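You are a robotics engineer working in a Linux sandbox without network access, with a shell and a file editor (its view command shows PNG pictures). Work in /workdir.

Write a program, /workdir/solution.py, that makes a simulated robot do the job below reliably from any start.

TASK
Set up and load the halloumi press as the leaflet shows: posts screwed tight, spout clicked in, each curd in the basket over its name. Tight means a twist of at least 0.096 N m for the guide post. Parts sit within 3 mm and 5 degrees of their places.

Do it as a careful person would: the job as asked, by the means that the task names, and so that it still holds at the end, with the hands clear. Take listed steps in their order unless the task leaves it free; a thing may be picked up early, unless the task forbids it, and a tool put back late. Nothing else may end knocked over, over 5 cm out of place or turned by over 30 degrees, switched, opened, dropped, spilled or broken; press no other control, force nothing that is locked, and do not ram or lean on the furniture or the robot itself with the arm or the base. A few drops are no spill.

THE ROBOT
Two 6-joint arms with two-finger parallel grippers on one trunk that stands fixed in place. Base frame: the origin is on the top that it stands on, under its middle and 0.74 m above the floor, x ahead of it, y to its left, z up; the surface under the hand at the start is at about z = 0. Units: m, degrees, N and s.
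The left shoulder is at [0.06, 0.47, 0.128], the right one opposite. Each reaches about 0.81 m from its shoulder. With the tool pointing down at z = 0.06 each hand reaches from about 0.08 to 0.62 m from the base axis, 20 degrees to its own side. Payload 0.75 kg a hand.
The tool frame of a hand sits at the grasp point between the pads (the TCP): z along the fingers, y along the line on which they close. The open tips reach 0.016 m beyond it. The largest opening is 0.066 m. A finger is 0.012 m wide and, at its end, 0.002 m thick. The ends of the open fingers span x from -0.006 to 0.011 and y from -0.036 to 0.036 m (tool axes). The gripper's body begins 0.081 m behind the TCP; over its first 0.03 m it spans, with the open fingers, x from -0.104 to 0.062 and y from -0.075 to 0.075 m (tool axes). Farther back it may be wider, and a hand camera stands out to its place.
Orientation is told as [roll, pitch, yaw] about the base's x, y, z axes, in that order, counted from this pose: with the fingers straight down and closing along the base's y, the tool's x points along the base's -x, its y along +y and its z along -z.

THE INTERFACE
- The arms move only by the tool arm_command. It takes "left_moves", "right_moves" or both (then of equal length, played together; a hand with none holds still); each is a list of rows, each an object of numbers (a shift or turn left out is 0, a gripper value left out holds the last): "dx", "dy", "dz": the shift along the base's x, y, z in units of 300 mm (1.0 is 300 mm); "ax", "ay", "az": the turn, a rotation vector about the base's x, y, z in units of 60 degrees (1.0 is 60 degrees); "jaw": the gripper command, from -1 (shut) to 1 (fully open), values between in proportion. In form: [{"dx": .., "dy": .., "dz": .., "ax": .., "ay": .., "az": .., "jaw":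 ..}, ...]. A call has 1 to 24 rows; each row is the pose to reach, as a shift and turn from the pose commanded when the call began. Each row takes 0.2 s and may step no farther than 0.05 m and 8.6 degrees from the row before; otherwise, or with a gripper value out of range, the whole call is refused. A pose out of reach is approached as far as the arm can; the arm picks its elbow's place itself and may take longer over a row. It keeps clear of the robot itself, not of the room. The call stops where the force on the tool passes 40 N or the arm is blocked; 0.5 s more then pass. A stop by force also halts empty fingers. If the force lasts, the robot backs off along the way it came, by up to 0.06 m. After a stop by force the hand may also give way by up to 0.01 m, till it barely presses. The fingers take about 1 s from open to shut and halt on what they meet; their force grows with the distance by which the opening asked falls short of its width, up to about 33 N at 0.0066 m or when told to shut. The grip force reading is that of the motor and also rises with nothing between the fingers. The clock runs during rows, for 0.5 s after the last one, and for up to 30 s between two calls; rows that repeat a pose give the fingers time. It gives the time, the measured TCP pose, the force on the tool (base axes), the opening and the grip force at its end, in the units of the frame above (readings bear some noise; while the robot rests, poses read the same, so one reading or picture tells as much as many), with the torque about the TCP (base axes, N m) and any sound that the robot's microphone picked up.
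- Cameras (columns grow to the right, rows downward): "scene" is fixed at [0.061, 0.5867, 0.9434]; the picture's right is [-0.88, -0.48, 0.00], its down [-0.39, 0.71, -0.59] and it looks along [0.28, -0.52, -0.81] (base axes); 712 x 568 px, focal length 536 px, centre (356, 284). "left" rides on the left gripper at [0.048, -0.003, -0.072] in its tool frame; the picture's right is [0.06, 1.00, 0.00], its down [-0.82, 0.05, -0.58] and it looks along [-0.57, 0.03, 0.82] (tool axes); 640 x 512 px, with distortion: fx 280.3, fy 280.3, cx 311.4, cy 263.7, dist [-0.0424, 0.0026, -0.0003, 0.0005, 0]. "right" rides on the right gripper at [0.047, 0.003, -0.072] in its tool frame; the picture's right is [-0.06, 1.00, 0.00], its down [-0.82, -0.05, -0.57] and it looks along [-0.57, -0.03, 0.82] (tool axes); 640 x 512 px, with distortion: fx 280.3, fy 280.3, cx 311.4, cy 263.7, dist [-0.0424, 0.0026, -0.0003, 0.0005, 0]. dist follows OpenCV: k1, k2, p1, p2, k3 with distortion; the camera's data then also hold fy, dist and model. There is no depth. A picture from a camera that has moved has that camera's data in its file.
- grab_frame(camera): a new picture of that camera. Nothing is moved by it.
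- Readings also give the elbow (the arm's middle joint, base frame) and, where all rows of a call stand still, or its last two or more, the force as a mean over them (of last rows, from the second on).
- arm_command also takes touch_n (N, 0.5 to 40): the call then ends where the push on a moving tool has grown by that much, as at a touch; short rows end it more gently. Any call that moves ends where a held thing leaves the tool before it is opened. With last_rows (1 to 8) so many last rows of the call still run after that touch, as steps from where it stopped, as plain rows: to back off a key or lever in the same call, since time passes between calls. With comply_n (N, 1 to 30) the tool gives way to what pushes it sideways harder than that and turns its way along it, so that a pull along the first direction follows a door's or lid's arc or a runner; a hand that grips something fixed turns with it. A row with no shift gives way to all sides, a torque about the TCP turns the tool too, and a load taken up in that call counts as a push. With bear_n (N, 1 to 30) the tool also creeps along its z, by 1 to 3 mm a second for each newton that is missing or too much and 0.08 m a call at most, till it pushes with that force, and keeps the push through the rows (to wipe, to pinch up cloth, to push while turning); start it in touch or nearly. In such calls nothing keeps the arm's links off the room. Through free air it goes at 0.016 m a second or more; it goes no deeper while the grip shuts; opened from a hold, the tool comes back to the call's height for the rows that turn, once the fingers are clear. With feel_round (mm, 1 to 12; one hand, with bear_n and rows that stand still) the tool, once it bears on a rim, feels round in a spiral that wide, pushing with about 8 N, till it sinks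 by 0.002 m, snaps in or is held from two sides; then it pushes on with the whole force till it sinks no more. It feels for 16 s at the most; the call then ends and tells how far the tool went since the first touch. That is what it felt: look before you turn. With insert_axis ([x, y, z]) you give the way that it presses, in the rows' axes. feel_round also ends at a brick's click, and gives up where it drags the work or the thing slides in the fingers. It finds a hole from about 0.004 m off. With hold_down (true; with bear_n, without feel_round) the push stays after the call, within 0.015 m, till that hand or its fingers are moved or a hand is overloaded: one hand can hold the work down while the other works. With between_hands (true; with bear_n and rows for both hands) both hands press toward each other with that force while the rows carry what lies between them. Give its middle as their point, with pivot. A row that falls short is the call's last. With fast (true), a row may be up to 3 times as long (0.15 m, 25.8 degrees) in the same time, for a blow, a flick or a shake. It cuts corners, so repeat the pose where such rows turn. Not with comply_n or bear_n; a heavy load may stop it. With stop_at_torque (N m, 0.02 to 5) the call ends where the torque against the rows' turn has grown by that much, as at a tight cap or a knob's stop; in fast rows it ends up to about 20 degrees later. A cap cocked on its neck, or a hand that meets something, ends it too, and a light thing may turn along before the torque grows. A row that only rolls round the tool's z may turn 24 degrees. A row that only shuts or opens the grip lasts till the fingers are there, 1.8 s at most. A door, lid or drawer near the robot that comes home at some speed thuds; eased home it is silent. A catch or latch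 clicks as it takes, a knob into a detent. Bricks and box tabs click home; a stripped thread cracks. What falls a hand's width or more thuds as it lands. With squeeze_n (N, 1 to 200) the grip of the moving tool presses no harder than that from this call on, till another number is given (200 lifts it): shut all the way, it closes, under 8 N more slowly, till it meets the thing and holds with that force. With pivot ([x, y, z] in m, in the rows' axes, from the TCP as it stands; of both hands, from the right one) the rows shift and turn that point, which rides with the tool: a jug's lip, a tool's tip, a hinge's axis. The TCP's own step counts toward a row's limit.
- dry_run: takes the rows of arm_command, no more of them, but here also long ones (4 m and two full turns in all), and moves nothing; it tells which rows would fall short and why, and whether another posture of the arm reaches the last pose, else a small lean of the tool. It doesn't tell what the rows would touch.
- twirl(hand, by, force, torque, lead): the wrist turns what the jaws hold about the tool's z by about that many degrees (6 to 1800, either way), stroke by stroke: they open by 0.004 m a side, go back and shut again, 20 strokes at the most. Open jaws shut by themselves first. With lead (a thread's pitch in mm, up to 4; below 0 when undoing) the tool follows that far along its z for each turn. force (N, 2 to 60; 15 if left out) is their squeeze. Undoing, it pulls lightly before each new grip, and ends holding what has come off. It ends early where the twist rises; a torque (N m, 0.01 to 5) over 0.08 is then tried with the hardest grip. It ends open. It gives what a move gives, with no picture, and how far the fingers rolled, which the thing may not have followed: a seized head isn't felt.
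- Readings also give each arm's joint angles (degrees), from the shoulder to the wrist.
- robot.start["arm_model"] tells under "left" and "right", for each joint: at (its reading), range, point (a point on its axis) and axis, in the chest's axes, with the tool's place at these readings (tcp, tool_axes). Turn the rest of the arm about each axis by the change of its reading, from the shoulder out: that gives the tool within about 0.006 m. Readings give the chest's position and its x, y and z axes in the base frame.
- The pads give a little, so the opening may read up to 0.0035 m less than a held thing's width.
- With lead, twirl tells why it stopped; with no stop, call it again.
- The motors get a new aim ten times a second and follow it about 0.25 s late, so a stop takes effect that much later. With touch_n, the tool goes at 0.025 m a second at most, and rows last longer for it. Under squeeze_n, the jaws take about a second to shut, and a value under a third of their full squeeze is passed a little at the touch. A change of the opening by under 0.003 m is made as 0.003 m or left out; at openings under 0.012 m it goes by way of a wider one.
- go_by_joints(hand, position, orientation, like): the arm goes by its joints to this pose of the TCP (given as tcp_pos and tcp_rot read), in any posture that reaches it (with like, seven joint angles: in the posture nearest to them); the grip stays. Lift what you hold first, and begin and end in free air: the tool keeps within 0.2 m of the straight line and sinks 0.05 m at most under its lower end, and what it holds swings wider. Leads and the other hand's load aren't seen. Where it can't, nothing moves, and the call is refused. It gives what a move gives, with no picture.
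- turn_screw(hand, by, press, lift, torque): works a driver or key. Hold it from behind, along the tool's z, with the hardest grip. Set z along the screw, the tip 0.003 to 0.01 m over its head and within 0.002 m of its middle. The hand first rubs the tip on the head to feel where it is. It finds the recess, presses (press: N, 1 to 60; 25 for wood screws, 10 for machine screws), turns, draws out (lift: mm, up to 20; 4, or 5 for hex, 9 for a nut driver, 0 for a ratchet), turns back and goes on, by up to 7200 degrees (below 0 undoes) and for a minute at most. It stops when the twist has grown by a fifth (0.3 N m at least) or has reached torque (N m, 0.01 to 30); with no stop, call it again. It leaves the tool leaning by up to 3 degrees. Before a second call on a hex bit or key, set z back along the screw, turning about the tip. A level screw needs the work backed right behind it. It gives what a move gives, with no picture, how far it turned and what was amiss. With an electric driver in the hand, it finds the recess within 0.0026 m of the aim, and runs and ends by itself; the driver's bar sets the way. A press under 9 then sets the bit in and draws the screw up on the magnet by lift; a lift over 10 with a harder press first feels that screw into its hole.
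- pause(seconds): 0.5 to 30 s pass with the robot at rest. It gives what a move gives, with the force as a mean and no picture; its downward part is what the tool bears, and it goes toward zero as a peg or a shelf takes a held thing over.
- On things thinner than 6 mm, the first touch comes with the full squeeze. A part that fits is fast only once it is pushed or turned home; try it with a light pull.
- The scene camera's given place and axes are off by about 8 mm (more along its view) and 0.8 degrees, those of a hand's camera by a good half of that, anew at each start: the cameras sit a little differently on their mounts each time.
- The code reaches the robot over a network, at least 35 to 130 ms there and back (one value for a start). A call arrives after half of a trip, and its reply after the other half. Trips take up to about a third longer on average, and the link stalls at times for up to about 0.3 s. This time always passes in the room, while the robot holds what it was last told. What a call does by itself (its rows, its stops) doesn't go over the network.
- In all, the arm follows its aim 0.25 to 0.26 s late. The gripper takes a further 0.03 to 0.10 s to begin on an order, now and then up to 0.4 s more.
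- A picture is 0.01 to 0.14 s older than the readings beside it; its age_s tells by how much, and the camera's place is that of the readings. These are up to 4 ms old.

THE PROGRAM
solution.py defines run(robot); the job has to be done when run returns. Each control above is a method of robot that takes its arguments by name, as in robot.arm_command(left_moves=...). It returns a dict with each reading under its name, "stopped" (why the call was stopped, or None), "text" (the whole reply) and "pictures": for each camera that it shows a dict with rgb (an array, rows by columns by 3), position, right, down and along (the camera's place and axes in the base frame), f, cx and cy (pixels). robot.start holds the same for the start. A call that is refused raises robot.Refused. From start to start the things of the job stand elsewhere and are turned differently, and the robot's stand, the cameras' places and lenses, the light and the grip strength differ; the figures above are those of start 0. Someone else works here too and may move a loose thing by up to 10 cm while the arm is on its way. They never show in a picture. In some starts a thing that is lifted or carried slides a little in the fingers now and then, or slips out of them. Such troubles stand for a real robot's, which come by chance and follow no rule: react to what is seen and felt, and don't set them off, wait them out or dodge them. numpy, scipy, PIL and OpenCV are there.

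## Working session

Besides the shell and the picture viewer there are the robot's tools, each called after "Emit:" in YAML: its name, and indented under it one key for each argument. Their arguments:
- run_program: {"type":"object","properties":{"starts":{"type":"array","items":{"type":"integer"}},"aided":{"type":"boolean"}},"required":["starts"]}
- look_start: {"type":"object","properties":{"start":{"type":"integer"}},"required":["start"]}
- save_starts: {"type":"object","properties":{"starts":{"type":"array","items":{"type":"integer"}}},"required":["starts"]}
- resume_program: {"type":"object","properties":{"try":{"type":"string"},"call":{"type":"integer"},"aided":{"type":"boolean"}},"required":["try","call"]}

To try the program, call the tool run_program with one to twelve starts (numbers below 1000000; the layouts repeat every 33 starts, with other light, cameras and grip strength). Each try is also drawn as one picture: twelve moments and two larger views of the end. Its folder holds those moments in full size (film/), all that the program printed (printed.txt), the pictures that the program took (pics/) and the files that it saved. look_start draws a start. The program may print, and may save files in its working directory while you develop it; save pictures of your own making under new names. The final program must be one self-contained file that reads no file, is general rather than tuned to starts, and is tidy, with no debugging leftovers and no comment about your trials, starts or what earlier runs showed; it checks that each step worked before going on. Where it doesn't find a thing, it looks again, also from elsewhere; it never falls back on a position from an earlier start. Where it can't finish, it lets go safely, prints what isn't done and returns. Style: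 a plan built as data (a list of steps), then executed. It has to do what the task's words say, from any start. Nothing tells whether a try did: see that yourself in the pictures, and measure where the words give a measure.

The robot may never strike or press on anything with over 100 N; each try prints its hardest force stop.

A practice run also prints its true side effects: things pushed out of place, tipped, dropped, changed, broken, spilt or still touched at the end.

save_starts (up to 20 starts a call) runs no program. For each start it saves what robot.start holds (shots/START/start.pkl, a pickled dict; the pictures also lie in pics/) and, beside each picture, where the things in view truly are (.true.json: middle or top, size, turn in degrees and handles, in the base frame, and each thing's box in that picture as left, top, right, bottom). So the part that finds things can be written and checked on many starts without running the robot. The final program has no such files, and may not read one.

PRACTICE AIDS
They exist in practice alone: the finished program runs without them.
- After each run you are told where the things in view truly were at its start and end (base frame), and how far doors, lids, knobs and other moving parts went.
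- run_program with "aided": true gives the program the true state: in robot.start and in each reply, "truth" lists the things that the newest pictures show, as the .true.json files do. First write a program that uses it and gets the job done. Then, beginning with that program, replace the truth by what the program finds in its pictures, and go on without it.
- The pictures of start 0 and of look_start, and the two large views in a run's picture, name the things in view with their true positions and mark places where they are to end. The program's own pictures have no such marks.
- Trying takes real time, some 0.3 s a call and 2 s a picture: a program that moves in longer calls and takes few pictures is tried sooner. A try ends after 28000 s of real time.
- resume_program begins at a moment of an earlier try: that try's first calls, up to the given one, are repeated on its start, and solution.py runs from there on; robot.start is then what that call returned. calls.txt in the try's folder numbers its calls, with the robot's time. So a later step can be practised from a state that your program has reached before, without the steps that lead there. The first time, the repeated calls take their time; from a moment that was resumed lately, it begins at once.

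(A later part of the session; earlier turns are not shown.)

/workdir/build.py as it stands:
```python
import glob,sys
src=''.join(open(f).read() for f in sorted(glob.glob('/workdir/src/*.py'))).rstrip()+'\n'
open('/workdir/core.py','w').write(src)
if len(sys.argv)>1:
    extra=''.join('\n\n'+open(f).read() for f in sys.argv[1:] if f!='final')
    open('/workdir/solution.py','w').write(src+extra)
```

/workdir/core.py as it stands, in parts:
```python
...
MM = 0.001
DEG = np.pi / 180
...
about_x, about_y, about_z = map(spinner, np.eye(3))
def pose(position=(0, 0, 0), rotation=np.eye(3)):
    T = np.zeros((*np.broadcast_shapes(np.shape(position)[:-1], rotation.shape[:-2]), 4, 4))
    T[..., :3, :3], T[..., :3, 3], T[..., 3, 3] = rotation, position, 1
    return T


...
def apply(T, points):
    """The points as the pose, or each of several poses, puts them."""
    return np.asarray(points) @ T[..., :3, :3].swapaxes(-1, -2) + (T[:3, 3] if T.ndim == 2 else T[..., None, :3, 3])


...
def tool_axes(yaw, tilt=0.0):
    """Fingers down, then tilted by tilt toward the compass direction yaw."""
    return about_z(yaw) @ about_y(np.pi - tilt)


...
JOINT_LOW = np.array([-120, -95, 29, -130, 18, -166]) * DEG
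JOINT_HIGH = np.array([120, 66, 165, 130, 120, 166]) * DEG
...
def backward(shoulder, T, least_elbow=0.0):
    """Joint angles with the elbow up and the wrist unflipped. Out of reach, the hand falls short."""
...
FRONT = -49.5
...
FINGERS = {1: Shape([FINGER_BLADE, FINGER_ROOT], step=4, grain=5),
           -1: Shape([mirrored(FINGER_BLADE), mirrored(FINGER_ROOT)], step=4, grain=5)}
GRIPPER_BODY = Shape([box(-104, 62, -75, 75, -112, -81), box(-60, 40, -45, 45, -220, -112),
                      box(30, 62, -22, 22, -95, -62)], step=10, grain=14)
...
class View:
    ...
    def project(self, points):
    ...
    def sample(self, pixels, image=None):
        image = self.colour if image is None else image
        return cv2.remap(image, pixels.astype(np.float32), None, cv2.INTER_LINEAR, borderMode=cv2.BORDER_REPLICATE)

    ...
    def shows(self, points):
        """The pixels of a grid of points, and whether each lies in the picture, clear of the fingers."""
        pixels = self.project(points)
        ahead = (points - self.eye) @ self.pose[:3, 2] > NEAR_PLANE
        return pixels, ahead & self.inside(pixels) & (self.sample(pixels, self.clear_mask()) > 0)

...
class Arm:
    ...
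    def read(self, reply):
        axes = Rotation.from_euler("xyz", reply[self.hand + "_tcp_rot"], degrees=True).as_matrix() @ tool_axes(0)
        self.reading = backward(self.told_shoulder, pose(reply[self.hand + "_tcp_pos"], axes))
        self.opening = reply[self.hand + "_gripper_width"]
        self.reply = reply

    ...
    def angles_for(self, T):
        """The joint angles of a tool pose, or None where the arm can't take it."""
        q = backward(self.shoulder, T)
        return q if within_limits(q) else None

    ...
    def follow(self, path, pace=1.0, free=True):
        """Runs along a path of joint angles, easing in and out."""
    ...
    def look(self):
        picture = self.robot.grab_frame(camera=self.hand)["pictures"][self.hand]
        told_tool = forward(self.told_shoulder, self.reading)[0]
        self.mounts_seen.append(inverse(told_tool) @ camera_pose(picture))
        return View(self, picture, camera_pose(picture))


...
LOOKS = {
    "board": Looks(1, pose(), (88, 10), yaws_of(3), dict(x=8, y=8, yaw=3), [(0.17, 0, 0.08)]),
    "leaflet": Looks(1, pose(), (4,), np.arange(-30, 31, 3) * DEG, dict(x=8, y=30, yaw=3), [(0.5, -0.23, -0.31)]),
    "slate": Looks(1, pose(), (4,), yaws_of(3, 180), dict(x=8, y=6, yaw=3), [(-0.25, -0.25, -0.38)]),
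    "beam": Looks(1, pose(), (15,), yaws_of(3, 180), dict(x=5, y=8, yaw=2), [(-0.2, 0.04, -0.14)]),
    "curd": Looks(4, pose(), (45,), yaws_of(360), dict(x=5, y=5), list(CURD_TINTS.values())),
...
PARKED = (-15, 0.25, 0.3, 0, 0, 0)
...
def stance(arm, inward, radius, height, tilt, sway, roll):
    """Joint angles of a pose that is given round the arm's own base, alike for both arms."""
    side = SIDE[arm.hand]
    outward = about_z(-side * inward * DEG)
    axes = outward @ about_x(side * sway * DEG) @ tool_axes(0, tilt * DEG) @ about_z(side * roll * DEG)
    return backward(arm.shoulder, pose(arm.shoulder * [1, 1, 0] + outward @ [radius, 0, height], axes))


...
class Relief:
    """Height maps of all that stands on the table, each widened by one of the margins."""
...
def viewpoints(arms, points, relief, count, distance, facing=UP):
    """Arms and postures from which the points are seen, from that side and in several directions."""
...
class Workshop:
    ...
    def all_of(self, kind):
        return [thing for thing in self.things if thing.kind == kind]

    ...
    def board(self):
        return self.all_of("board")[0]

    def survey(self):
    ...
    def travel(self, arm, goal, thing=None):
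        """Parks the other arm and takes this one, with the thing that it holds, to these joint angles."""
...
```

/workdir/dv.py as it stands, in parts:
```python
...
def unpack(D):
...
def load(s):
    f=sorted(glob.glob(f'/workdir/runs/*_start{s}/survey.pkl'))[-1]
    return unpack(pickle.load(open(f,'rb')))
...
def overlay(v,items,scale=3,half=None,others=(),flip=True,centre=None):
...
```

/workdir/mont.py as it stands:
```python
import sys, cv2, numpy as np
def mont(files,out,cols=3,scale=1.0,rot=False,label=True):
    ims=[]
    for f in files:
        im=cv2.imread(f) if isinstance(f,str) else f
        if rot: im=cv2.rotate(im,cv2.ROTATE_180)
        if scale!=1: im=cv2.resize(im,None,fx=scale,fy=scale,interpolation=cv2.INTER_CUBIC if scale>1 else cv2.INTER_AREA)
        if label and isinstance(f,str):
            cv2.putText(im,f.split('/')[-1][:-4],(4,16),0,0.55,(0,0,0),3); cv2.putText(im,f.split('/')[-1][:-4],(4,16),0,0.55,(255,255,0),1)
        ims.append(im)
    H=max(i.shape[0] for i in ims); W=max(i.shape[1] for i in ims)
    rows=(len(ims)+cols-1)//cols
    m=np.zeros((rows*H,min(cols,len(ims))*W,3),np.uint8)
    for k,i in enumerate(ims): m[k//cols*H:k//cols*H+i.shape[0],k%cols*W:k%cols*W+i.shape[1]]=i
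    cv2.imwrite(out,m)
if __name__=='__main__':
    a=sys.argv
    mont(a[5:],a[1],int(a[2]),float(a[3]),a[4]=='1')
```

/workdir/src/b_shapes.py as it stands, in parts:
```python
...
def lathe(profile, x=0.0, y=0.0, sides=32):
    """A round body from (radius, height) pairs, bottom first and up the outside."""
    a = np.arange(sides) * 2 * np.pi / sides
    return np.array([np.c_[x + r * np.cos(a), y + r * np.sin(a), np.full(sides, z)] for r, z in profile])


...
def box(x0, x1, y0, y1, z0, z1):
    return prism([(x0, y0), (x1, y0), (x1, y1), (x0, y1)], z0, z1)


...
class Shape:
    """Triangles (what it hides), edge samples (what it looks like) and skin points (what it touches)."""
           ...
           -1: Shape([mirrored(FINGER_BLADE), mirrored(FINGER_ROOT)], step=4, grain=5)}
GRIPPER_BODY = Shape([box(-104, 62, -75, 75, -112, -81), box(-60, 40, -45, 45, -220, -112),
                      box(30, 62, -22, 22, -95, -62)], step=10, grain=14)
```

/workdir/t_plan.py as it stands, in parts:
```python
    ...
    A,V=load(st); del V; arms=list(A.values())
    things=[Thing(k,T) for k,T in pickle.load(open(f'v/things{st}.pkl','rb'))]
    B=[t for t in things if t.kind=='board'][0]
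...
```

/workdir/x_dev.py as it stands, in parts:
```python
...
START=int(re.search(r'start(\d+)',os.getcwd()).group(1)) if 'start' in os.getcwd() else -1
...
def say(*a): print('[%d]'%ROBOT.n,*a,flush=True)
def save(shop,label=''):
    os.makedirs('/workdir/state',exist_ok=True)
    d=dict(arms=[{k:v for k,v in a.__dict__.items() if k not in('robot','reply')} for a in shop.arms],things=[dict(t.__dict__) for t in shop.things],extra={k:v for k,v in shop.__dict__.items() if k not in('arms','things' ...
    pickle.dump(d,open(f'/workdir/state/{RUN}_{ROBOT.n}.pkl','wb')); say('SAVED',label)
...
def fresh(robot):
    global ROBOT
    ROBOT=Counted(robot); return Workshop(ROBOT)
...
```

View /workdir/v/m.png

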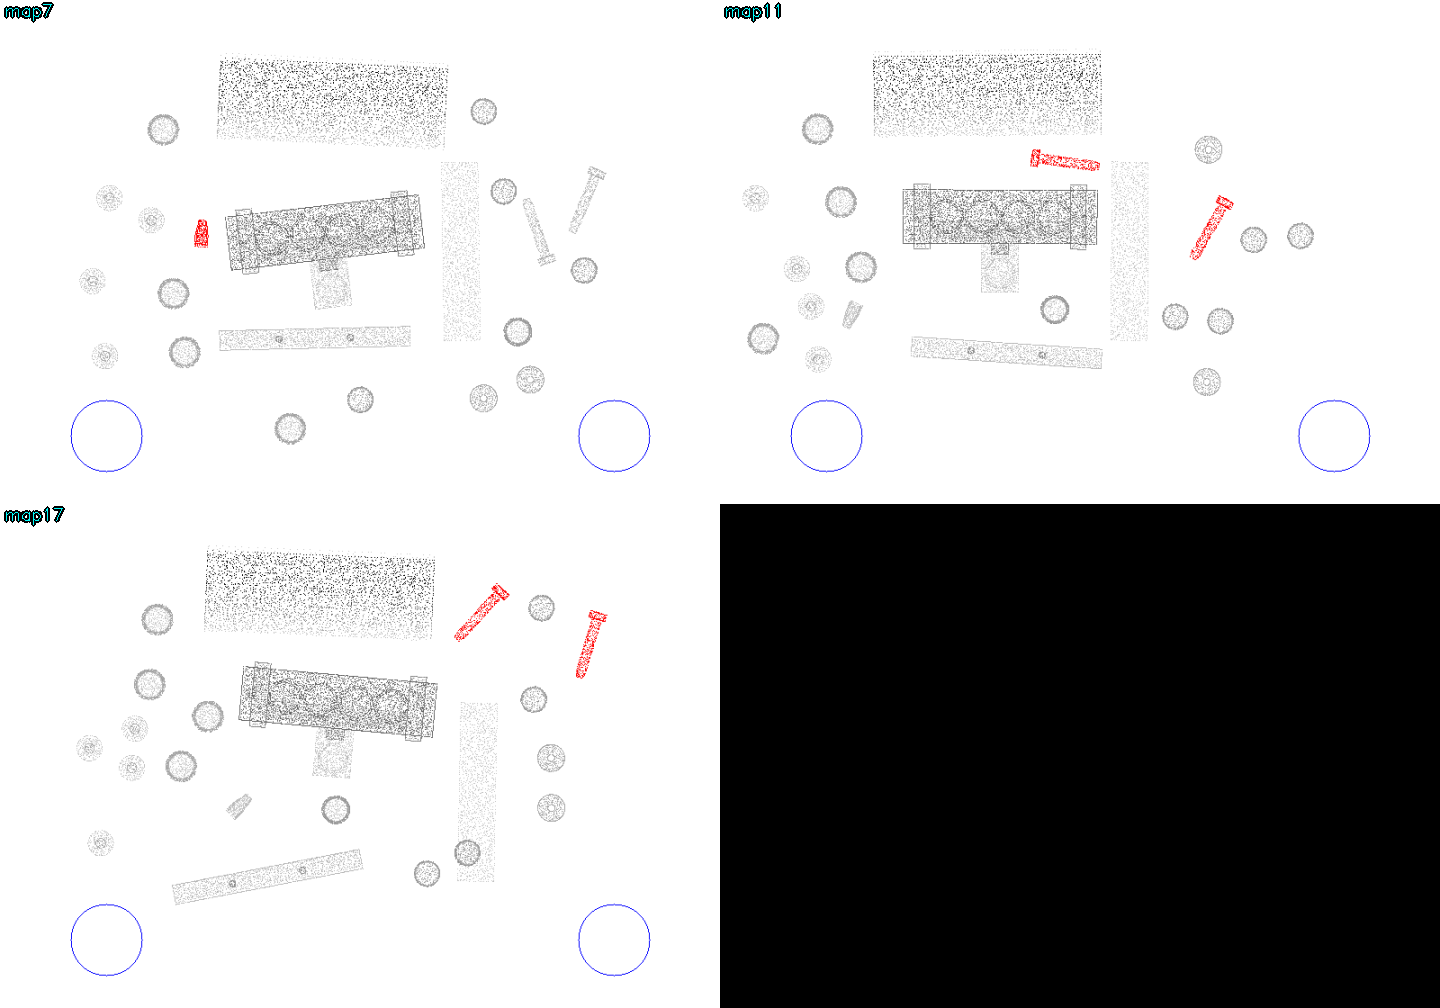

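```bash
cd /workdir && cat >> x_dev.py <<'E'
def dump(arms,views,name,**more):
    A={a.hand:{k:v for k,v in a.__dict__.items() if k not in('robot','reply')} for a in arms}
    V=[{**v.__dict__,'arm':v.arm.hand,'colour':None,'rgb':cv2.imencode('.png',v.rgb)[1]} for v in views]
    pickle.dump(dict(arms=A,views=V,**more),open(name,'wb'))
SURVEYED=[]
_calibrate=calibrate
def calibrate(arms,views):
    e=_calibrate(arms,views); say('calibrated %.2f'%e); dump(arms,views,'survey.pkl'); return e
E
cat > x_e1.py <<'E'
def run(robot):
    shop=fresh(robot); shop.survey()
    say({k:len(shop.all_of(k)) for k in LOOKS if len(shop.all_of(k))!=LOOKS[k].count})
    pickle.dump([(t.kind,t.pose) for t in shop.things],open(f'/workdir/v/things{START}.pkl','wb'))
    save(shop)
    B=shop.board.pose; views=[]
    for side in (1,-1):
        pts=apply(B,np.array([(FRONT-1,side*y,z) for y in (20,45,70,95,125) for z in (67,81)])*MM)
        for arm,q in viewpoints(shop.arms,pts,Relief(shop.things),1,0.16,-B[:3,0]):
            shop.travel(arm,q); views.append(arm.look())
    dump(shop.arms,views,'names.pkl')
    if START==4:
        L,R=shop.arms; views=[]
        R.follow(np.linspace(R.q,stance(R,*PARKED))); L.follow(np.linspace(L.q,stance(L,*PARKED)))
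        L.follow(np.linspace(L.q,L.angles_for(pose((0.25,0.2,0.36),tool_axes(-90*DEG,65*DEG)))))
        tools=[]
        for yaw,tilt,roll in ((90,0,0),(90,0,45),(90,0,90),(90,0,135),(90,0,180),(90,70,0),(90,70,90)):
            T=pose((0.25,-0.05,0.27 if tilt==0 else 0.33),tool_axes(yaw*DEG,tilt*DEG)@about_z(-roll*DEG)); q=backward(R.shoulder,T); say(np.degrees(q))
            q=np.clip(q,JOINT_LOW,JOINT_HIGH)
            R.follow(np.linspace(R.q,q)); views.append(L.look()); tools.append(R.tool)
        dump(shop.arms,views,'gripper.pkl',tools=tools)
E
python3 build.py x_dev.py x_e1.py && python3 -c "
from dv import *
A,V=load(0);L,R=A['left'],A['right']
print(np.degrees(backward(L.shoulder,pose((0.25,0.2,0.36),tool_axes(-90*DEG,65*DEG)))))
for yaw,tilt,roll in ((90,0,0),(90,0,45),(90,0,90),(90,0,135),(90,0,180),(90,70,0),(90,70,90)):
    T=pose((0.25,-0.05,0.27 if tilt==0 else 0.33),tool_axes(yaw*DEG,tilt*DEG)@about_z(-roll*DEG)); print(np.degrees(backward(R.shoulder,T)))
"
```

```text
[-25.1  -28.18 113.53 -61.13  69.58  74.39]
[ 65.66  23.74  48.49   0.   107.77 -24.34]
[ 65.66  23.74  48.49   0.   107.77 -69.34]
[  65.66   23.74   48.49    0.    107.77 -114.34]
[  65.66   23.74   48.49    0.    107.77 -159.34]
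[ 65.66  23.74  48.49   0.   107.77 155.66]
[ 50.73 -10.82 107.52  66.82  40.32 -76.31]
[  50.73  -10.82  107.52   66.82   40.32 -166.31]
```

Emit:
run_program:
  starts: [4,6,8,10,12,13,15,16,18,19]

```text
start 4: the program ran to its end; ended at 248 s after 88 calls; force stops 0; side effects: none; picture: runs/025_start4/film.png
truly, at the start (base frame, m): draining board middle [0.447, 0.06, 0.048], turned -95.0 degrees; whey cup middle [0.287, -0.054, 0.023], turned -95.0 degrees; rush basket middle [0.109, 0.142, 0.018], turned -1.0 degrees; plain curd middle [0.449, -0.233, 0.026], turned 37.0 degrees; curd follower middle [0.089, 0.226, 0.015], turned 18.0 degrees; rush basket middle [0.353, 0.369, 0.018], turned -127.0 degrees; mint curd middle [0.106, -0.077, 0.022], turned -7.0 degrees; curd follower middle [0.324, 0.448, 0.015], turned -180.0 degrees; rush basket middle [0.673, 0.468, 0.018], turned -138.0 degrees; plain curd middle [0.284, -0.369, 0.022], turned -105.0 degrees; curd follower middle [0.23, 0.454, 0.015], turned -61.0 degrees; rush basket middle [0.639, 0.327, 0.018], turned -114.0 degrees; curd follower middle [0.524, 0.332, 0.015], turned 146.0 degrees; press beam middle [0.215, 0.048, 0.028], turned -92.0 degrees; press weight middle [0.397, -0.432, 0.015], turned 64.0 degrees; press weight middle [0.674, -0.366, 0.015], turned 101.0 degrees
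truly, at the end (base frame, m): draining board middle [0.447, 0.06, 0.048], turned -95.0 degrees; whey cup middle [0.287, -0.054, 0.023], turned -95.0 degrees; rush basket middle [0.109, 0.142, 0.018], turned -1.0 degrees; plain curd middle [0.449, -0.233, 0.026], turned 37.0 degrees; curd follower middle [0.089, 0.226, 0.015], turned 18.0 degrees; rush basket middle [0.353, 0.369, 0.018], turned -127.0 degrees; mint curd middle [0.106, -0.077, 0.022], turned -7.0 degrees; curd follower middle [0.324, 0.448, 0.015], turned -180.0 degrees; rush basket middle [0.673, 0.468, 0.018], turned -138.0 degrees; plain curd middle [0.284, -0.369, 0.022], turned -105.0 degrees; curd follower middle [0.23, 0.454, 0.015], turned -61.0 degrees; rush basket middle [0.639, 0.327, 0.018], turned -114.0 degrees; chilli curd middle [0.585, -0.355, 0.022], turned 74.0 degrees; curd follower middle [0.524, 0.332, 0.015], turned 146.0 degrees; press beam middle [0.215, 0.048, 0.028], turned -92.0 degrees; press weight middle [0.397, -0.432, 0.015], turned 64.0 degrees
[58] calibrated 0.17
[58] {}
[58] SAVED 
[68] [ 65.7  23.8  48.4   0.  107.8 -24.3]
[71] [ 65.7  23.8  48.4   0.  107.8 -69.3]
[73] [  65.7   23.8   48.4    0.   107.8 -114.3]
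[75] [  65.7   23.8   48.4    0.   107.8 -159.3]
[77] [ 65.7  23.8  48.4   0.  107.8 155.7]
[82] [ 50.7 -10.8 107.5  66.8  40.3 -76.2]
[86] [  50.7  -10.8  107.5   66.8   40.3 -166.2]

start 6: the program ran to its end; ended at 183 s after 65 calls; force stops 0; side effects: none; picture: runs/025_start6/film.png
truly, at the start (base frame, m): draining board middle [0.42, 0.059, 0.048], turned -89.0 degrees; whey cup middle [0.329, -0.295, 0.023], turned 63.0 degrees; rush basket middle [0.466, 0.493, 0.018], turned -3.0 degrees; plain curd middle [0.339, -0.459, 0.022], turned 159.0 degrees; curd follower middle [0.319, 0.506, 0.015], turned -128.0 degrees; rush basket middle [0.31, 0.403, 0.018], turned -96.0 degrees; mint curd middle [0.219, 0.032, 0.022], turned -31.0 degrees; curd follower middle [0.168, 0.275, 0.015], turned -73.0 degrees; rush basket middle [0.248, 0.131, 0.018], turned -49.0 degrees; plain curd middle [0.47, -0.36, 0.022], turned 1.0 degrees; curd follower middle [0.389, 0.318, 0.015], turned -166.0 degrees; rush basket middle [0.631, 0.384, 0.018], turned -73.0 degrees; chilli curd middle [0.528, -0.282, 0.022], turned -42.0 degrees; curd follower middle [0.252, 0.264, 0.015], turned -162.0 degrees; press beam middle [0.109, -0.029, 0.028], turned -84.0 degrees; press weight middle [0.265, -0.053, 0.015], turned -19.0 degrees
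truly, at the end (base frame, m): draining board middle [0.42, 0.059, 0.048], turned -89.0 degrees; whey cup middle [0.329, -0.295, 0.023], turned 63.0 degrees; rush basket middle [0.466, 0.493, 0.018], turned -3.0 degrees; plain curd middle [0.339, -0.459, 0.022], turned 159.0 degrees; curd follower middle [0.319, 0.506, 0.015], turned -128.0 degrees; rush basket middle [0.31, 0.403, 0.018], turned -96.0 degrees; mint curd middle [0.219, 0.032, 0.022], turned -31.0 degrees; curd follower middle [0.168, 0.275, 0.015], turned -73.0 degrees; rush basket middle [0.248, 0.131, 0.018], turned -49.0 degrees; plain curd middle [0.47, -0.36, 0.022], turned 1.0 degrees; curd follower middle [0.389, 0.318, 0.015], turned -166.0 degrees; rush basket middle [0.631, 0.384, 0.018], turned -73.0 degrees; chilli curd middle [0.528, -0.282, 0.022], turned -42.0 degrees; curd follower middle [0.252, 0.264, 0.015], turned -162.0 degrees; press beam middle [0.109, -0.029, 0.028], turned -84.0 degrees; press weight middle [0.265, -0.053, 0.015], turned -19.0 degrees
[57] calibrated 0.18
[57] {}
[57] SAVED

start 8: the program ran to its end; ended at 179 s after 65 calls; force stops 0; side effects: none; picture: runs/025_start8/film.png
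truly, at the start (base frame, m): draining board middle [0.441, 0.004, 0.048], turned -85.0 degrees; whey cup middle [0.285, -0.077, 0.023], turned -97.0 degrees; rush basket middle [0.338, 0.445, 0.018], turned 140.0 degrees; plain curd middle [0.491, -0.234, 0.028], turned -114.0 degrees; curd follower middle [0.493, 0.444, 0.015], turned -15.0 degrees; rush basket middle [0.078, 0.143, 0.018], turned 138.0 degrees; mint curd middle [0.323, -0.46, 0.022], turned 76.0 degrees; curd follower middle [0.307, 0.337, 0.015], turned 132.0 degrees; rush basket middle [0.688, 0.358, 0.018], turned -86.0 degrees; plain curd middle [0.369, -0.367, 0.022], turned 102.0 degrees; curd follower middle [0.252, 0.19, 0.015], turned 114.0 degrees; rush basket middle [0.544, 0.279, 0.018], turned -159.0 degrees; chilli curd middle [0.466, -0.495, 0.022], turned 5.0 degrees; curd follower middle [0.42, 0.28, 0.015], turned -34.0 degrees; press beam middle [0.174, -0.039, 0.028], turned -95.0 degrees; press weight middle [0.586, -0.388, 0.015], turned 5.0 degrees
truly, at the end (base frame, m): draining board middle [0.441, 0.004, 0.048], turned -85.0 degrees; whey cup middle [0.285, -0.077, 0.023], turned -97.0 degrees; rush basket middle [0.338, 0.445, 0.018], turned 140.0 degrees; plain curd middle [0.491, -0.234, 0.028], turned -114.0 degrees; curd follower middle [0.493, 0.444, 0.015], turned -15.0 degrees; rush basket middle [0.078, 0.143, 0.018], turned 138.0 degrees; mint curd middle [0.323, -0.46, 0.022], turned 76.0 degrees; curd follower middle [0.307, 0.337, 0.015], turned 132.0 degrees; rush basket middle [0.688, 0.358, 0.018], turned -86.0 degrees; plain curd middle [0.369, -0.367, 0.022], turned 102.0 degrees; curd follower middle [0.252, 0.19, 0.015], turned 114.0 degrees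; rush basket middle [0.544, 0.279, 0.018], turned -159.0 degrees; chilli curd middle [0.466, -0.495, 0.022], turned 5.0 degrees; curd follower middle [0.42, 0.28, 0.015], turned -34.0 degrees; press beam middle [0.174, -0.039, 0.028], turned -95.0 degrees; press weight middle [0.586, -0.388, 0.015], turned 5.0 degrees
[57] calibrated 0.17
[57] {}
[57] SAVED

start 10: the program ran to its end; ended at 181 s after 65 calls; force stops 0; side effects: none; picture: runs/025_start10/film.png
truly, at the start (base frame, m): draining board middle [0.424, -0.049, 0.048], turned -90.0 degrees; whey cup middle [0.269, -0.096, 0.023], turned -83.0 degrees; rush basket middle [0.488, 0.283, 0.018], turned -156.0 degrees; plain curd middle [0.572, -0.446, 0.022], turned 74.0 degrees; curd follower middle [0.212, 0.304, 0.015], turned -54.0 degrees; rush basket middle [0.157, 0.173, 0.018], turned 74.0 degrees; mint curd middle [0.53, -0.335, 0.025], turned 143.0 degrees; curd follower middle [0.33, 0.325, 0.015], turned 136.0 degrees; rush basket middle [0.252, 0.087, 0.018], turned 167.0 degrees; plain curd middle [0.336, -0.306, 0.028], turned -108.0 degrees; curd follower middle [0.409, 0.185, 0.015], turned -87.0 degrees; rush basket middle [0.464, 0.378, 0.018], turned 146.0 degrees; chilli curd middle [0.295, -0.497, 0.022], turned 118.0 degrees; curd follower middle [0.609, 0.405, 0.015], turned -30.0 degrees; press beam middle [0.145, -0.117, 0.028], turned 93.0 degrees; press weight middle [0.222, -0.387, 0.015], turned 86.0 degrees
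truly, at the end (base frame, m): draining board middle [0.424, -0.049, 0.048], turned -90.0 degrees; whey cup middle [0.269, -0.096, 0.023], turned -83.0 degrees; plain curd middle [0.572, -0.446, 0.022], turned 74.0 degrees; rush basket middle [0.157, 0.173, 0.018], turned 74.0 degrees; mint curd middle [0.53, -0.335, 0.025], turned 143.0 degrees; rush basket middle [0.252, 0.087, 0.018], turned 167.0 degrees; plain curd middle [0.336, -0.306, 0.028], turned -108.0 degrees; curd follower middle [0.409, 0.185, 0.015], turned -87.0 degrees; rush basket middle [0.464, 0.378, 0.018], turned 146.0 degrees; press beam middle [0.145, -0.117, 0.028], turned 93.0 degrees; press weight middle [0.222, -0.387, 0.015], turned 86.0 degrees; press weight middle [0.309, -0.384, 0.015], turned 77.0 degrees; whey spout middle [0.222, 0.011, 0.008], turned 48.0 degrees; guide post middle [0.228, -0.211, 0.013], turned 59.0 degrees; guide post middle [0.445, -0.424, 0.013], turned -164.0 degrees; curd slate middle [0.396, -0.283, 0.003], turned -91.0 degrees
[57] calibrated 0.17
[57] {}
[57] SAVED

start 12: the program ran to its end; ended at 178 s after 65 calls; force stops 0; side effects: none; picture: runs/025_start12/film.png
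truly, at the start (base frame, m): draining board middle [0.428, -0.004, 0.048], turned -90.0 degrees; whey cup middle [0.221, -0.147, 0.023], turned -37.0 degrees; rush basket middle [0.222, 0.086, 0.018], turned -144.0 degrees; plain curd middle [0.477, -0.301, 0.022], turned 156.0 degrees; curd follower middle [0.447, 0.271, 0.015], turned 88.0 degrees; rush basket middle [0.182, 0.218, 0.018], turned 105.0 degrees; mint curd middle [0.297, -0.39, 0.022], turned -164.0 degrees; curd follower middle [0.311, 0.449, 0.015], turned -30.0 degrees; rush basket middle [0.355, 0.302, 0.018], turned 179.0 degrees; plain curd middle [0.31, -0.518, 0.022], turned -109.0 degrees; curd follower middle [0.266, 0.168, 0.015], turned 95.0 degrees; rush basket middle [0.534, 0.472, 0.018], turned -88.0 degrees; chilli curd middle [0.294, -0.317, 0.022], turned 178.0 degrees; curd follower middle [0.533, 0.384, 0.015], turned -4.0 degrees; press beam middle [0.098, -0.024, 0.028], turned 96.0 degrees; press weight middle [0.486, -0.55, 0.015], turned 48.0 degrees
truly, at the end (base frame, m): draining board middle [0.428, -0.004, 0.048], turned -90.0 degrees; whey cup middle [0.221, -0.147, 0.023], turned -37.0 degrees; rush basket middle [0.222, 0.086, 0.018], turned -144.0 degrees; plain curd middle [0.477, -0.301, 0.022], turned 156.0 degrees; curd follower middle [0.447, 0.271, 0.015], turned 88.0 degrees; rush basket middle [0.182, 0.218, 0.018], turned 105.0 degrees; mint curd middle [0.297, -0.39, 0.022], turned -164.0 degrees; curd follower middle [0.311, 0.449, 0.015], turned -30.0 degrees; rush basket middle [0.355, 0.302, 0.018], turned 179.0 degrees; plain curd middle [0.31, -0.518, 0.022], turned -109.0 degrees; curd follower middle [0.266, 0.168, 0.015], turned 95.0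 degrees; rush basket middle [0.534, 0.472, 0.018], turned -88.0 degrees; chilli curd middle [0.294, -0.317, 0.022], turned 178.0 degrees; curd follower middle [0.533, 0.384, 0.015], turned -4.0 degrees; press beam middle [0.098, -0.024, 0.028], turned 96.0 degrees; press weight middle [0.486, -0.55, 0.015], turned 48.0 degrees
[57] calibrated 0.17
[57] {}
[57] SAVED

start 13: the program ran to its end; ended at 169 s after 63 calls; force stops 0; side effects: none; picture: runs/025_start13/film.png
truly, at the start (base frame, m): draining board middle [0.457, 0.063, 0.048], turned -91.0 degrees; whey cup middle [0.267, -0.01, 0.023], turned -92.0 degrees; rush basket middle [0.621, 0.496, 0.018], turned 74.0 degrees; plain curd middle [0.38, -0.175, 0.028], turned -94.0 degrees; curd follower middle [0.279, 0.144, 0.015], turned -119.0 degrees; rush basket middle [0.345, 0.293, 0.018], turned -99.0 degrees; mint curd middle [0.458, -0.409, 0.022], turned 46.0 degrees; curd follower middle [0.256, 0.37, 0.015], turned 7.0 degrees; rush basket middle [0.507, 0.392, 0.018], turned -23.0 degrees; plain curd middle [0.566, -0.234, 0.026], turned 149.0 degrees; curd follower middle [0.342, 0.423, 0.015], turned 156.0 degrees; rush basket middle [0.463, 0.293, 0.018], turned -93.0 degrees; chilli curd middle [0.4, -0.265, 0.022], turned -63.0 degrees; curd follower middle [0.664, 0.337, 0.015], turned 91.0 degrees; press beam middle [0.142, -0.014, 0.028], turned 110.0 degrees; press weight middle [0.181, -0.342, 0.015], turned -53.0 degrees
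truly, at the end (base frame, m): draining board middle [0.457, 0.063, 0.048], turned -91.0 degrees; whey cup middle [0.267, -0.01, 0.023], turned -92.0 degrees; rush basket middle [0.621, 0.496, 0.018], turned 74.0 degrees; plain curd middle [0.38, -0.175, 0.028], turned -94.0 degrees; curd follower middle [0.279, 0.144, 0.015], turned -119.0 degrees; rush basket middle [0.345, 0.293, 0.018], turned -99.0 degrees; mint curd middle [0.458, -0.409, 0.022], turned 46.0 degrees; curd follower middle [0.256, 0.37, 0.015], turned 7.0 degrees; rush basket middle [0.507, 0.392, 0.018], turned -23.0 degrees; plain curd middle [0.566, -0.234, 0.026], turned 149.0 degrees; curd follower middle [0.342, 0.423, 0.015], turned 156.0 degrees; rush basket middle [0.463, 0.293, 0.018], turned -93.0 degrees; chilli curd middle [0.4, -0.265, 0.022], turned -63.0 degrees; curd follower middle [0.664, 0.337, 0.015], turned 91.0 degrees; press beam middle [0.142, -0.014, 0.028], turned 110.0 degrees; press weight middle [0.181, -0.342, 0.015], turned -53.0 degrees
[56] calibrated 0.18
[56] {}
[56] SAVED

start 15: the program ran to its end; ended at 169 s after 62 calls; force stops 0; side effects: none; picture: runs/025_start15/film.png
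truly, at the start (base frame, m): draining board middle [0.42, -0.05, 0.048], turned -90.0 degrees; whey cup middle [0.229, -0.098, 0.023], turned 18.0 degrees; rush basket middle [0.256, 0.048, 0.018], turned -171.0 degrees; plain curd middle [0.54, -0.29, 0.028], turned -111.0 degrees; curd follower middle [0.567, 0.414, 0.015], turned -5.0 degrees; rush basket middle [0.373, 0.356, 0.018], turned -102.0 degrees; mint curd middle [0.365, -0.512, 0.022], turned -123.0 degrees; curd follower middle [0.66, 0.228, 0.015], turned 8.0 degrees; rush basket middle [0.448, 0.191, 0.018], turned 29.0 degrees; plain curd middle [0.566, -0.398, 0.022], turned 155.0 degrees; curd follower middle [0.176, 0.25, 0.015], turned 120.0 degrees; rush basket middle [0.552, 0.233, 0.018], turned -112.0 degrees; chilli curd middle [0.607, -0.485, 0.022], turned 11.0 degrees; curd follower middle [0.355, 0.243, 0.015], turned 87.0 degrees; press beam middle [0.125, -0.088, 0.028], turned -85.0 degrees; press weight middle [0.347, -0.437, 0.015], turned 179.0 degrees
truly, at the end (base frame, m): draining board middle [0.42, -0.05, 0.048], turned -90.0 degrees; whey cup middle [0.229, -0.098, 0.023], turned 18.0 degrees; rush basket middle [0.256, 0.048, 0.018], turned -171.0 degrees; plain curd middle [0.54, -0.29, 0.028], turned -111.0 degrees; curd follower middle [0.567, 0.414, 0.015], turned -5.0 degrees; rush basket middle [0.373, 0.356, 0.018], turned -102.0 degrees; mint curd middle [0.365, -0.512, 0.022], turned -123.0 degrees; curd follower middle [0.66, 0.228, 0.015], turned 8.0 degrees; rush basket middle [0.448, 0.191, 0.018], turned 29.0 degrees; plain curd middle [0.566, -0.398, 0.022], turned 155.0 degrees; curd follower middle [0.176, 0.25, 0.015], turned 120.0 degrees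; rush basket middle [0.552, 0.233, 0.018], turned -112.0 degrees; chilli curd middle [0.607, -0.485, 0.022], turned 11.0 degrees; curd follower middle [0.355, 0.243, 0.015], turned 87.0 degrees; press beam middle [0.125, -0.088, 0.028], turned -85.0 degrees; press weight middle [0.347, -0.437, 0.015], turned 179.0 degrees
[57] calibrated 0.17
[57] {}
[57] SAVED

start 16: the program ran to its end; ended at 171 s after 62 calls; force stops 0; side effects: none; picture: runs/025_start16/film.png
truly, at the start (base frame, m): draining board middle [0.404, -0.056, 0.048], turned -88.0 degrees; whey cup middle [0.119, -0.084, 0.023], turned 157.0 degrees; rush basket middle [0.272, 0.275, 0.018], turned -168.0 degrees; plain curd middle [0.467, -0.378, 0.022], turned 0.0 degrees; curd follower middle [0.266, 0.358, 0.015], turned 55.0 degrees; rush basket middle [0.527, 0.278, 0.018], turned 180.0 degrees; mint curd middle [0.333, -0.559, 0.022], turned 151.0 degrees; curd follower middle [0.092, 0.116, 0.015], turned 37.0 degrees; rush basket middle [0.407, 0.18, 0.018], turned 72.0 degrees; plain curd middle [0.689, -0.317, 0.022], turned 45.0 degrees; curd follower middle [0.436, 0.284, 0.015], turned -131.0 degrees; rush basket middle [0.703, 0.253, 0.018], turned 177.0 degrees; chilli curd middle [0.144, -0.206, 0.022], turned -139.0 degrees; curd follower middle [0.355, 0.304, 0.015], turned -96.0 degrees; press beam middle [0.243, -0.051, 0.028], turned -90.0 degrees; press weight middle [0.223, -0.45, 0.015], turned -10.0 degrees
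truly, at the end (base frame, m): draining board middle [0.404, -0.056, 0.048], turned -88.0 degrees; whey cup middle [0.119, -0.084, 0.023], turned 157.0 degrees; rush basket middle [0.272, 0.275, 0.018], turned -168.0 degrees; plain curd middle [0.467, -0.378, 0.022], turned 0.0 degrees; curd follower middle [0.266, 0.358, 0.015], turned 55.0 degrees; rush basket middle [0.527, 0.278, 0.018], turned 180.0 degrees; mint curd middle [0.333, -0.559, 0.022], turned 151.0 degrees; curd follower middle [0.092, 0.116, 0.015], turned 37.0 degrees; rush basket middle [0.407, 0.18, 0.018], turned 72.0 degrees; plain curd middle [0.689, -0.317, 0.022], turned 45.0 degrees; curd follower middle [0.436, 0.284, 0.015], turned -131.0 degrees; rush basket middle [0.703, 0.253, 0.018], turned 177.0 degrees; chilli curd middle [0.144, -0.206, 0.022], turned -139.0 degrees; curd follower middle [0.355, 0.304, 0.015], turned -96.0 degrees; press beam middle [0.243, -0.051, 0.028], turned -90.0 degrees; press weight middle [0.223, -0.45, 0.015], turned -10.0 degrees
[57] calibrated 0.17
[57] {}
[57] SAVED

start 18: the program ran to its end; ended at 180 s after 65 calls; force stops 0; side effects: none; picture: runs/025_start18/film.png
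truly, at the start (base frame, m): draining board middle [0.421, 0.05, 0.048], turned -90.0 degrees; whey cup middle [0.256, -0.051, 0.023], turned -114.0 degrees; rush basket middle [0.251, 0.194, 0.018], turned -116.0 degrees; plain curd middle [0.239, -0.145, 0.026], turned -174.0 degrees; curd follower middle [0.201, 0.389, 0.015], turned -63.0 degrees; rush basket middle [0.359, 0.301, 0.018], turned 170.0 degrees; mint curd middle [0.35, -0.215, 0.028], turned -84.0 degrees; curd follower middle [0.724, 0.432, 0.015], turned 162.0 degrees; rush basket middle [0.464, 0.283, 0.018], turned 167.0 degrees; plain curd middle [0.506, -0.308, 0.022], turned -98.0 degrees; curd follower middle [0.366, 0.387, 0.015], turned 32.0 degrees; rush basket middle [0.458, 0.378, 0.018], turned -110.0 degrees; chilli curd middle [0.128, -0.323, 0.022], turned 58.0 degrees; curd follower middle [0.684, 0.361, 0.015], turned -3.0 degrees; press beam middle [0.153, 0.083, 0.028], turned -85.0 degrees; press weight middle [0.416, -0.327, 0.015], turned -170.0 degrees
truly, at the end (base frame, m): draining board middle [0.421, 0.05, 0.048], turned -90.0 degrees; whey cup middle [0.256, -0.051, 0.023], turned -114.0 degrees; rush basket middle [0.251, 0.194, 0.018], turned -116.0 degrees; plain curd middle [0.239, -0.145, 0.026], turned -174.0 degrees; curd follower middle [0.201, 0.389, 0.015], turned -63.0 degrees; rush basket middle [0.359, 0.301, 0.018], turned 170.0 degrees; curd follower middle [0.724, 0.432, 0.015], turned 162.0 degrees; rush basket middle [0.464, 0.283, 0.018], turned 167.0 degrees; plain curd middle [0.506, -0.308, 0.022], turned -98.0 degrees; curd follower middle [0.366, 0.387, 0.015], turned 32.0 degrees; rush basket middle [0.458, 0.378, 0.018], turned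 -110.0 degrees; chilli curd middle [0.128, -0.323, 0.022], turned 58.0 degrees; curd follower middle [0.684, 0.361, 0.015], turned -3.0 degrees; press beam middle [0.153, 0.083, 0.028], turned -85.0 degrees; press weight middle [0.416, -0.327, 0.015], turned -170.0 degrees; press weight middle [0.241, -0.287, 0.015], turned 91.0 degrees
[57] calibrated 0.17
[57] {}
[57] SAVED

start 19: the program ran to its end; ended at 179 s after 65 calls; force stops 0; side effects: none; picture: runs/025_start19/film.png
truly, at the start (base frame, m): draining board middle [0.398, 0.054, 0.048], turned -85.0 degrees; whey cup middle [0.176, -0.288, 0.023], turned -152.0 degrees; rush basket middle [0.458, 0.514, 0.018], turned -18.0 degrees; plain curd middle [0.529, -0.477, 0.022], turned 18.0 degrees; curd follower middle [0.26, 0.359, 0.015], turned -9.0 degrees; rush basket middle [0.052, 0.137, 0.018], turned 103.0 degrees; mint curd middle [0.412, -0.389, 0.022], turned -62.0 degrees; curd follower middle [0.64, 0.453, 0.015], turned -145.0 degrees; rush basket middle [0.659, 0.332, 0.018], turned -108.0 degrees; plain curd middle [0.651, -0.311, 0.022], turned 39.0 degrees; curd follower middle [0.46, 0.295, 0.015], turned -179.0 degrees; rush basket middle [0.551, 0.338, 0.018], turned 19.0 degrees; chilli curd middle [0.411, -0.19, 0.028], turned -61.0 degrees; curd follower middle [0.371, 0.295, 0.015], turned 111.0 degrees; press beam middle [0.218, 0.061, 0.028], turned -88.0 degrees; press weight middle [0.237, -0.367, 0.015], turned -176.0 degrees
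truly, at the end (base frame, m): draining board middle [0.398, 0.054, 0.048], turned -85.0 degrees; whey cup middle [0.176, -0.288, 0.023], turned -152.0 degrees; rush basket middle [0.458, 0.514, 0.018], turned -18.0 degrees; plain curd middle [0.529, -0.477, 0.022], turned 18.0 degrees; curd follower middle [0.26, 0.359, 0.015], turned -9.0 degrees; rush basket middle [0.052, 0.137, 0.018], turned 103.0 degrees; mint curd middle [0.412, -0.389, 0.022], turned -62.0 degrees; curd follower middle [0.64, 0.453, 0.015], turned -145.0 degrees; rush basket middle [0.659, 0.332, 0.018], turned -108.0 degrees; plain curd middle [0.651, -0.311, 0.022], turned 39.0 degrees; curd follower middle [0.46, 0.295, 0.015], turned -179.0 degrees; rush basket middle [0.551, 0.338, 0.018], turned 19.0 degrees; chilli curd middle [0.411, -0.19, 0.028], turned -61.0 degrees; curd follower middle [0.371, 0.295, 0.015], turned 111.0 degrees; press beam middle [0.218, 0.061, 0.028], turned -88.0 degrees; press weight middle [0.237, -0.367, 0.015], turned -176.0 degrees
[57] calibrated 0.16
[57] {}
[57] SAVED
```

```bash
cd /workdir && cat > t_grip.py <<'E'
from dv import *
D=pickle.load(open('runs/025_start4/gripper.pkl','rb')); A,V=unpack(D); ims=[]
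for v,T in zip(V,D['tools']):
    c=v.project(apply(T,np.array([[0,0,-0.08]])))[0]
    items=[(GRIPPER_BODY,T)]+[(FINGERS[s],T@pose((0,s*.033,0))) for s in FINGERS]
    v.rgb=(255*(v.rgb/255.)**0.6).astype(np.uint8)
    ims.append(overlay(v,items,scale=1.7,half=140,centre=c,flip=False))
mont(ims,'v/m.png',4)
E
python3 t_grip.py
```

```text
(no output)
```

View /workdir/v/m.png

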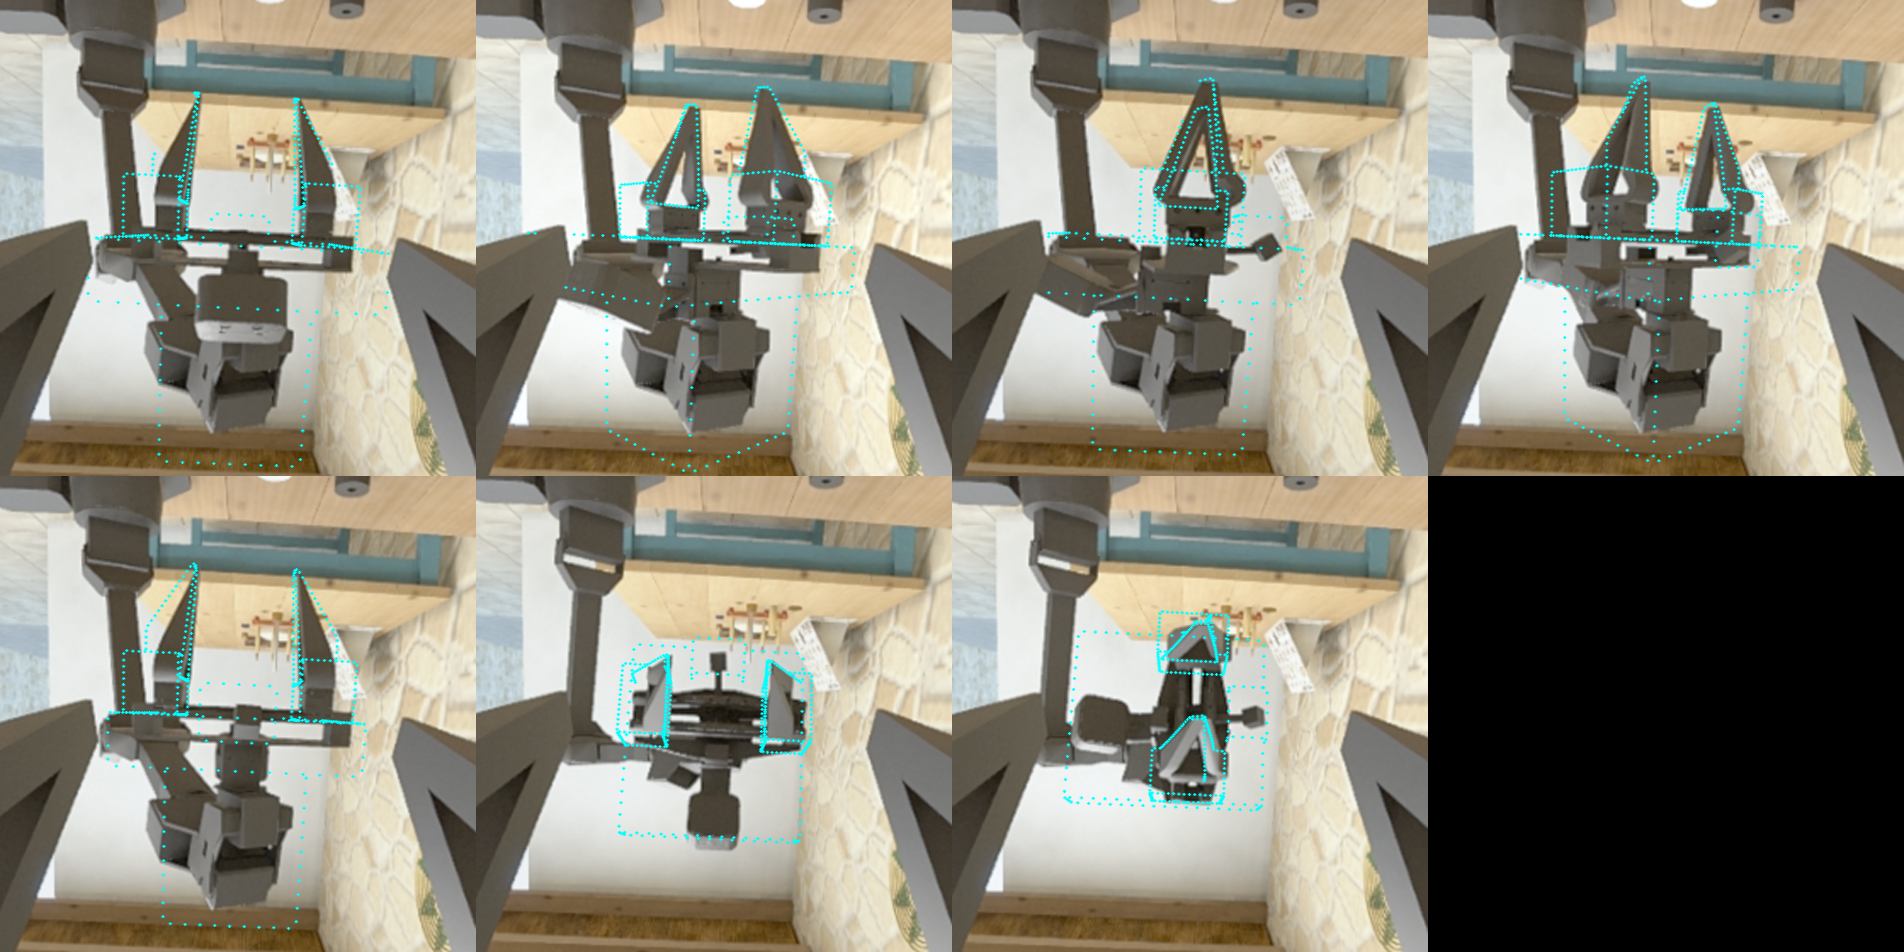

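```bash
cd /workdir && python3 - <<'E'
s=open('src/b_shapes.py').read()
i=s.index('GRIPPER_BODY = ')
s=s[:i]+'''GRIPPER_BODY = Shape([box(-30, 26, -76, 76, -104, -81), box(-108, -30, -25, 25, -130, -81), box(26, 64, -9, 9, -93, -70),
                      lathe([(0, -220), (48, -220), (48, -135), (32, -104)], sides=12)], step=8, grain=12)


'''
open('src/b_shapes.py','w').write(s)
E
python3 build.py && sed -i 's/+\[(FINGERS.*$//; s/scale=1.7/scale=1.45/' t_grip.py && python3 t_grip.py && cp v/m.png v/g.png && cat > t_names.py <<'E'
from dv import *
ims=[]
for f in sorted(glob.glob('runs/*/names.pkl')):
    st=int(f.split('start')[1].split('/')[0]); A,V=unpack(pickle.load(open(f,'rb')))
    B=[T for k,T in pickle.load(open(f'v/things{st}.pkl','rb')) if k=='board'][0]
    y,z=np.meshgrid(np.arange(135,-135,-0.4),np.arange(90,58,-0.4)); g=apply(B,np.dstack([np.full(y.shape,FRONT),y,z])*MM)
    row=[]
    for v in V:
        px,sh=v.shows(g); row.append(v.sample(px,v.rgb)[:,:,::-1]*(0.4+0.6*sh[...,None]))
    im=np.hstack(row).astype(np.uint8); cv2.putText(im,str(st),(2,20),0,.6,(0,0,255),2); ims.append(im)
mont(ims,'v/m.png',1)
E
python3 t_names.py
```

```text
(no output)
```

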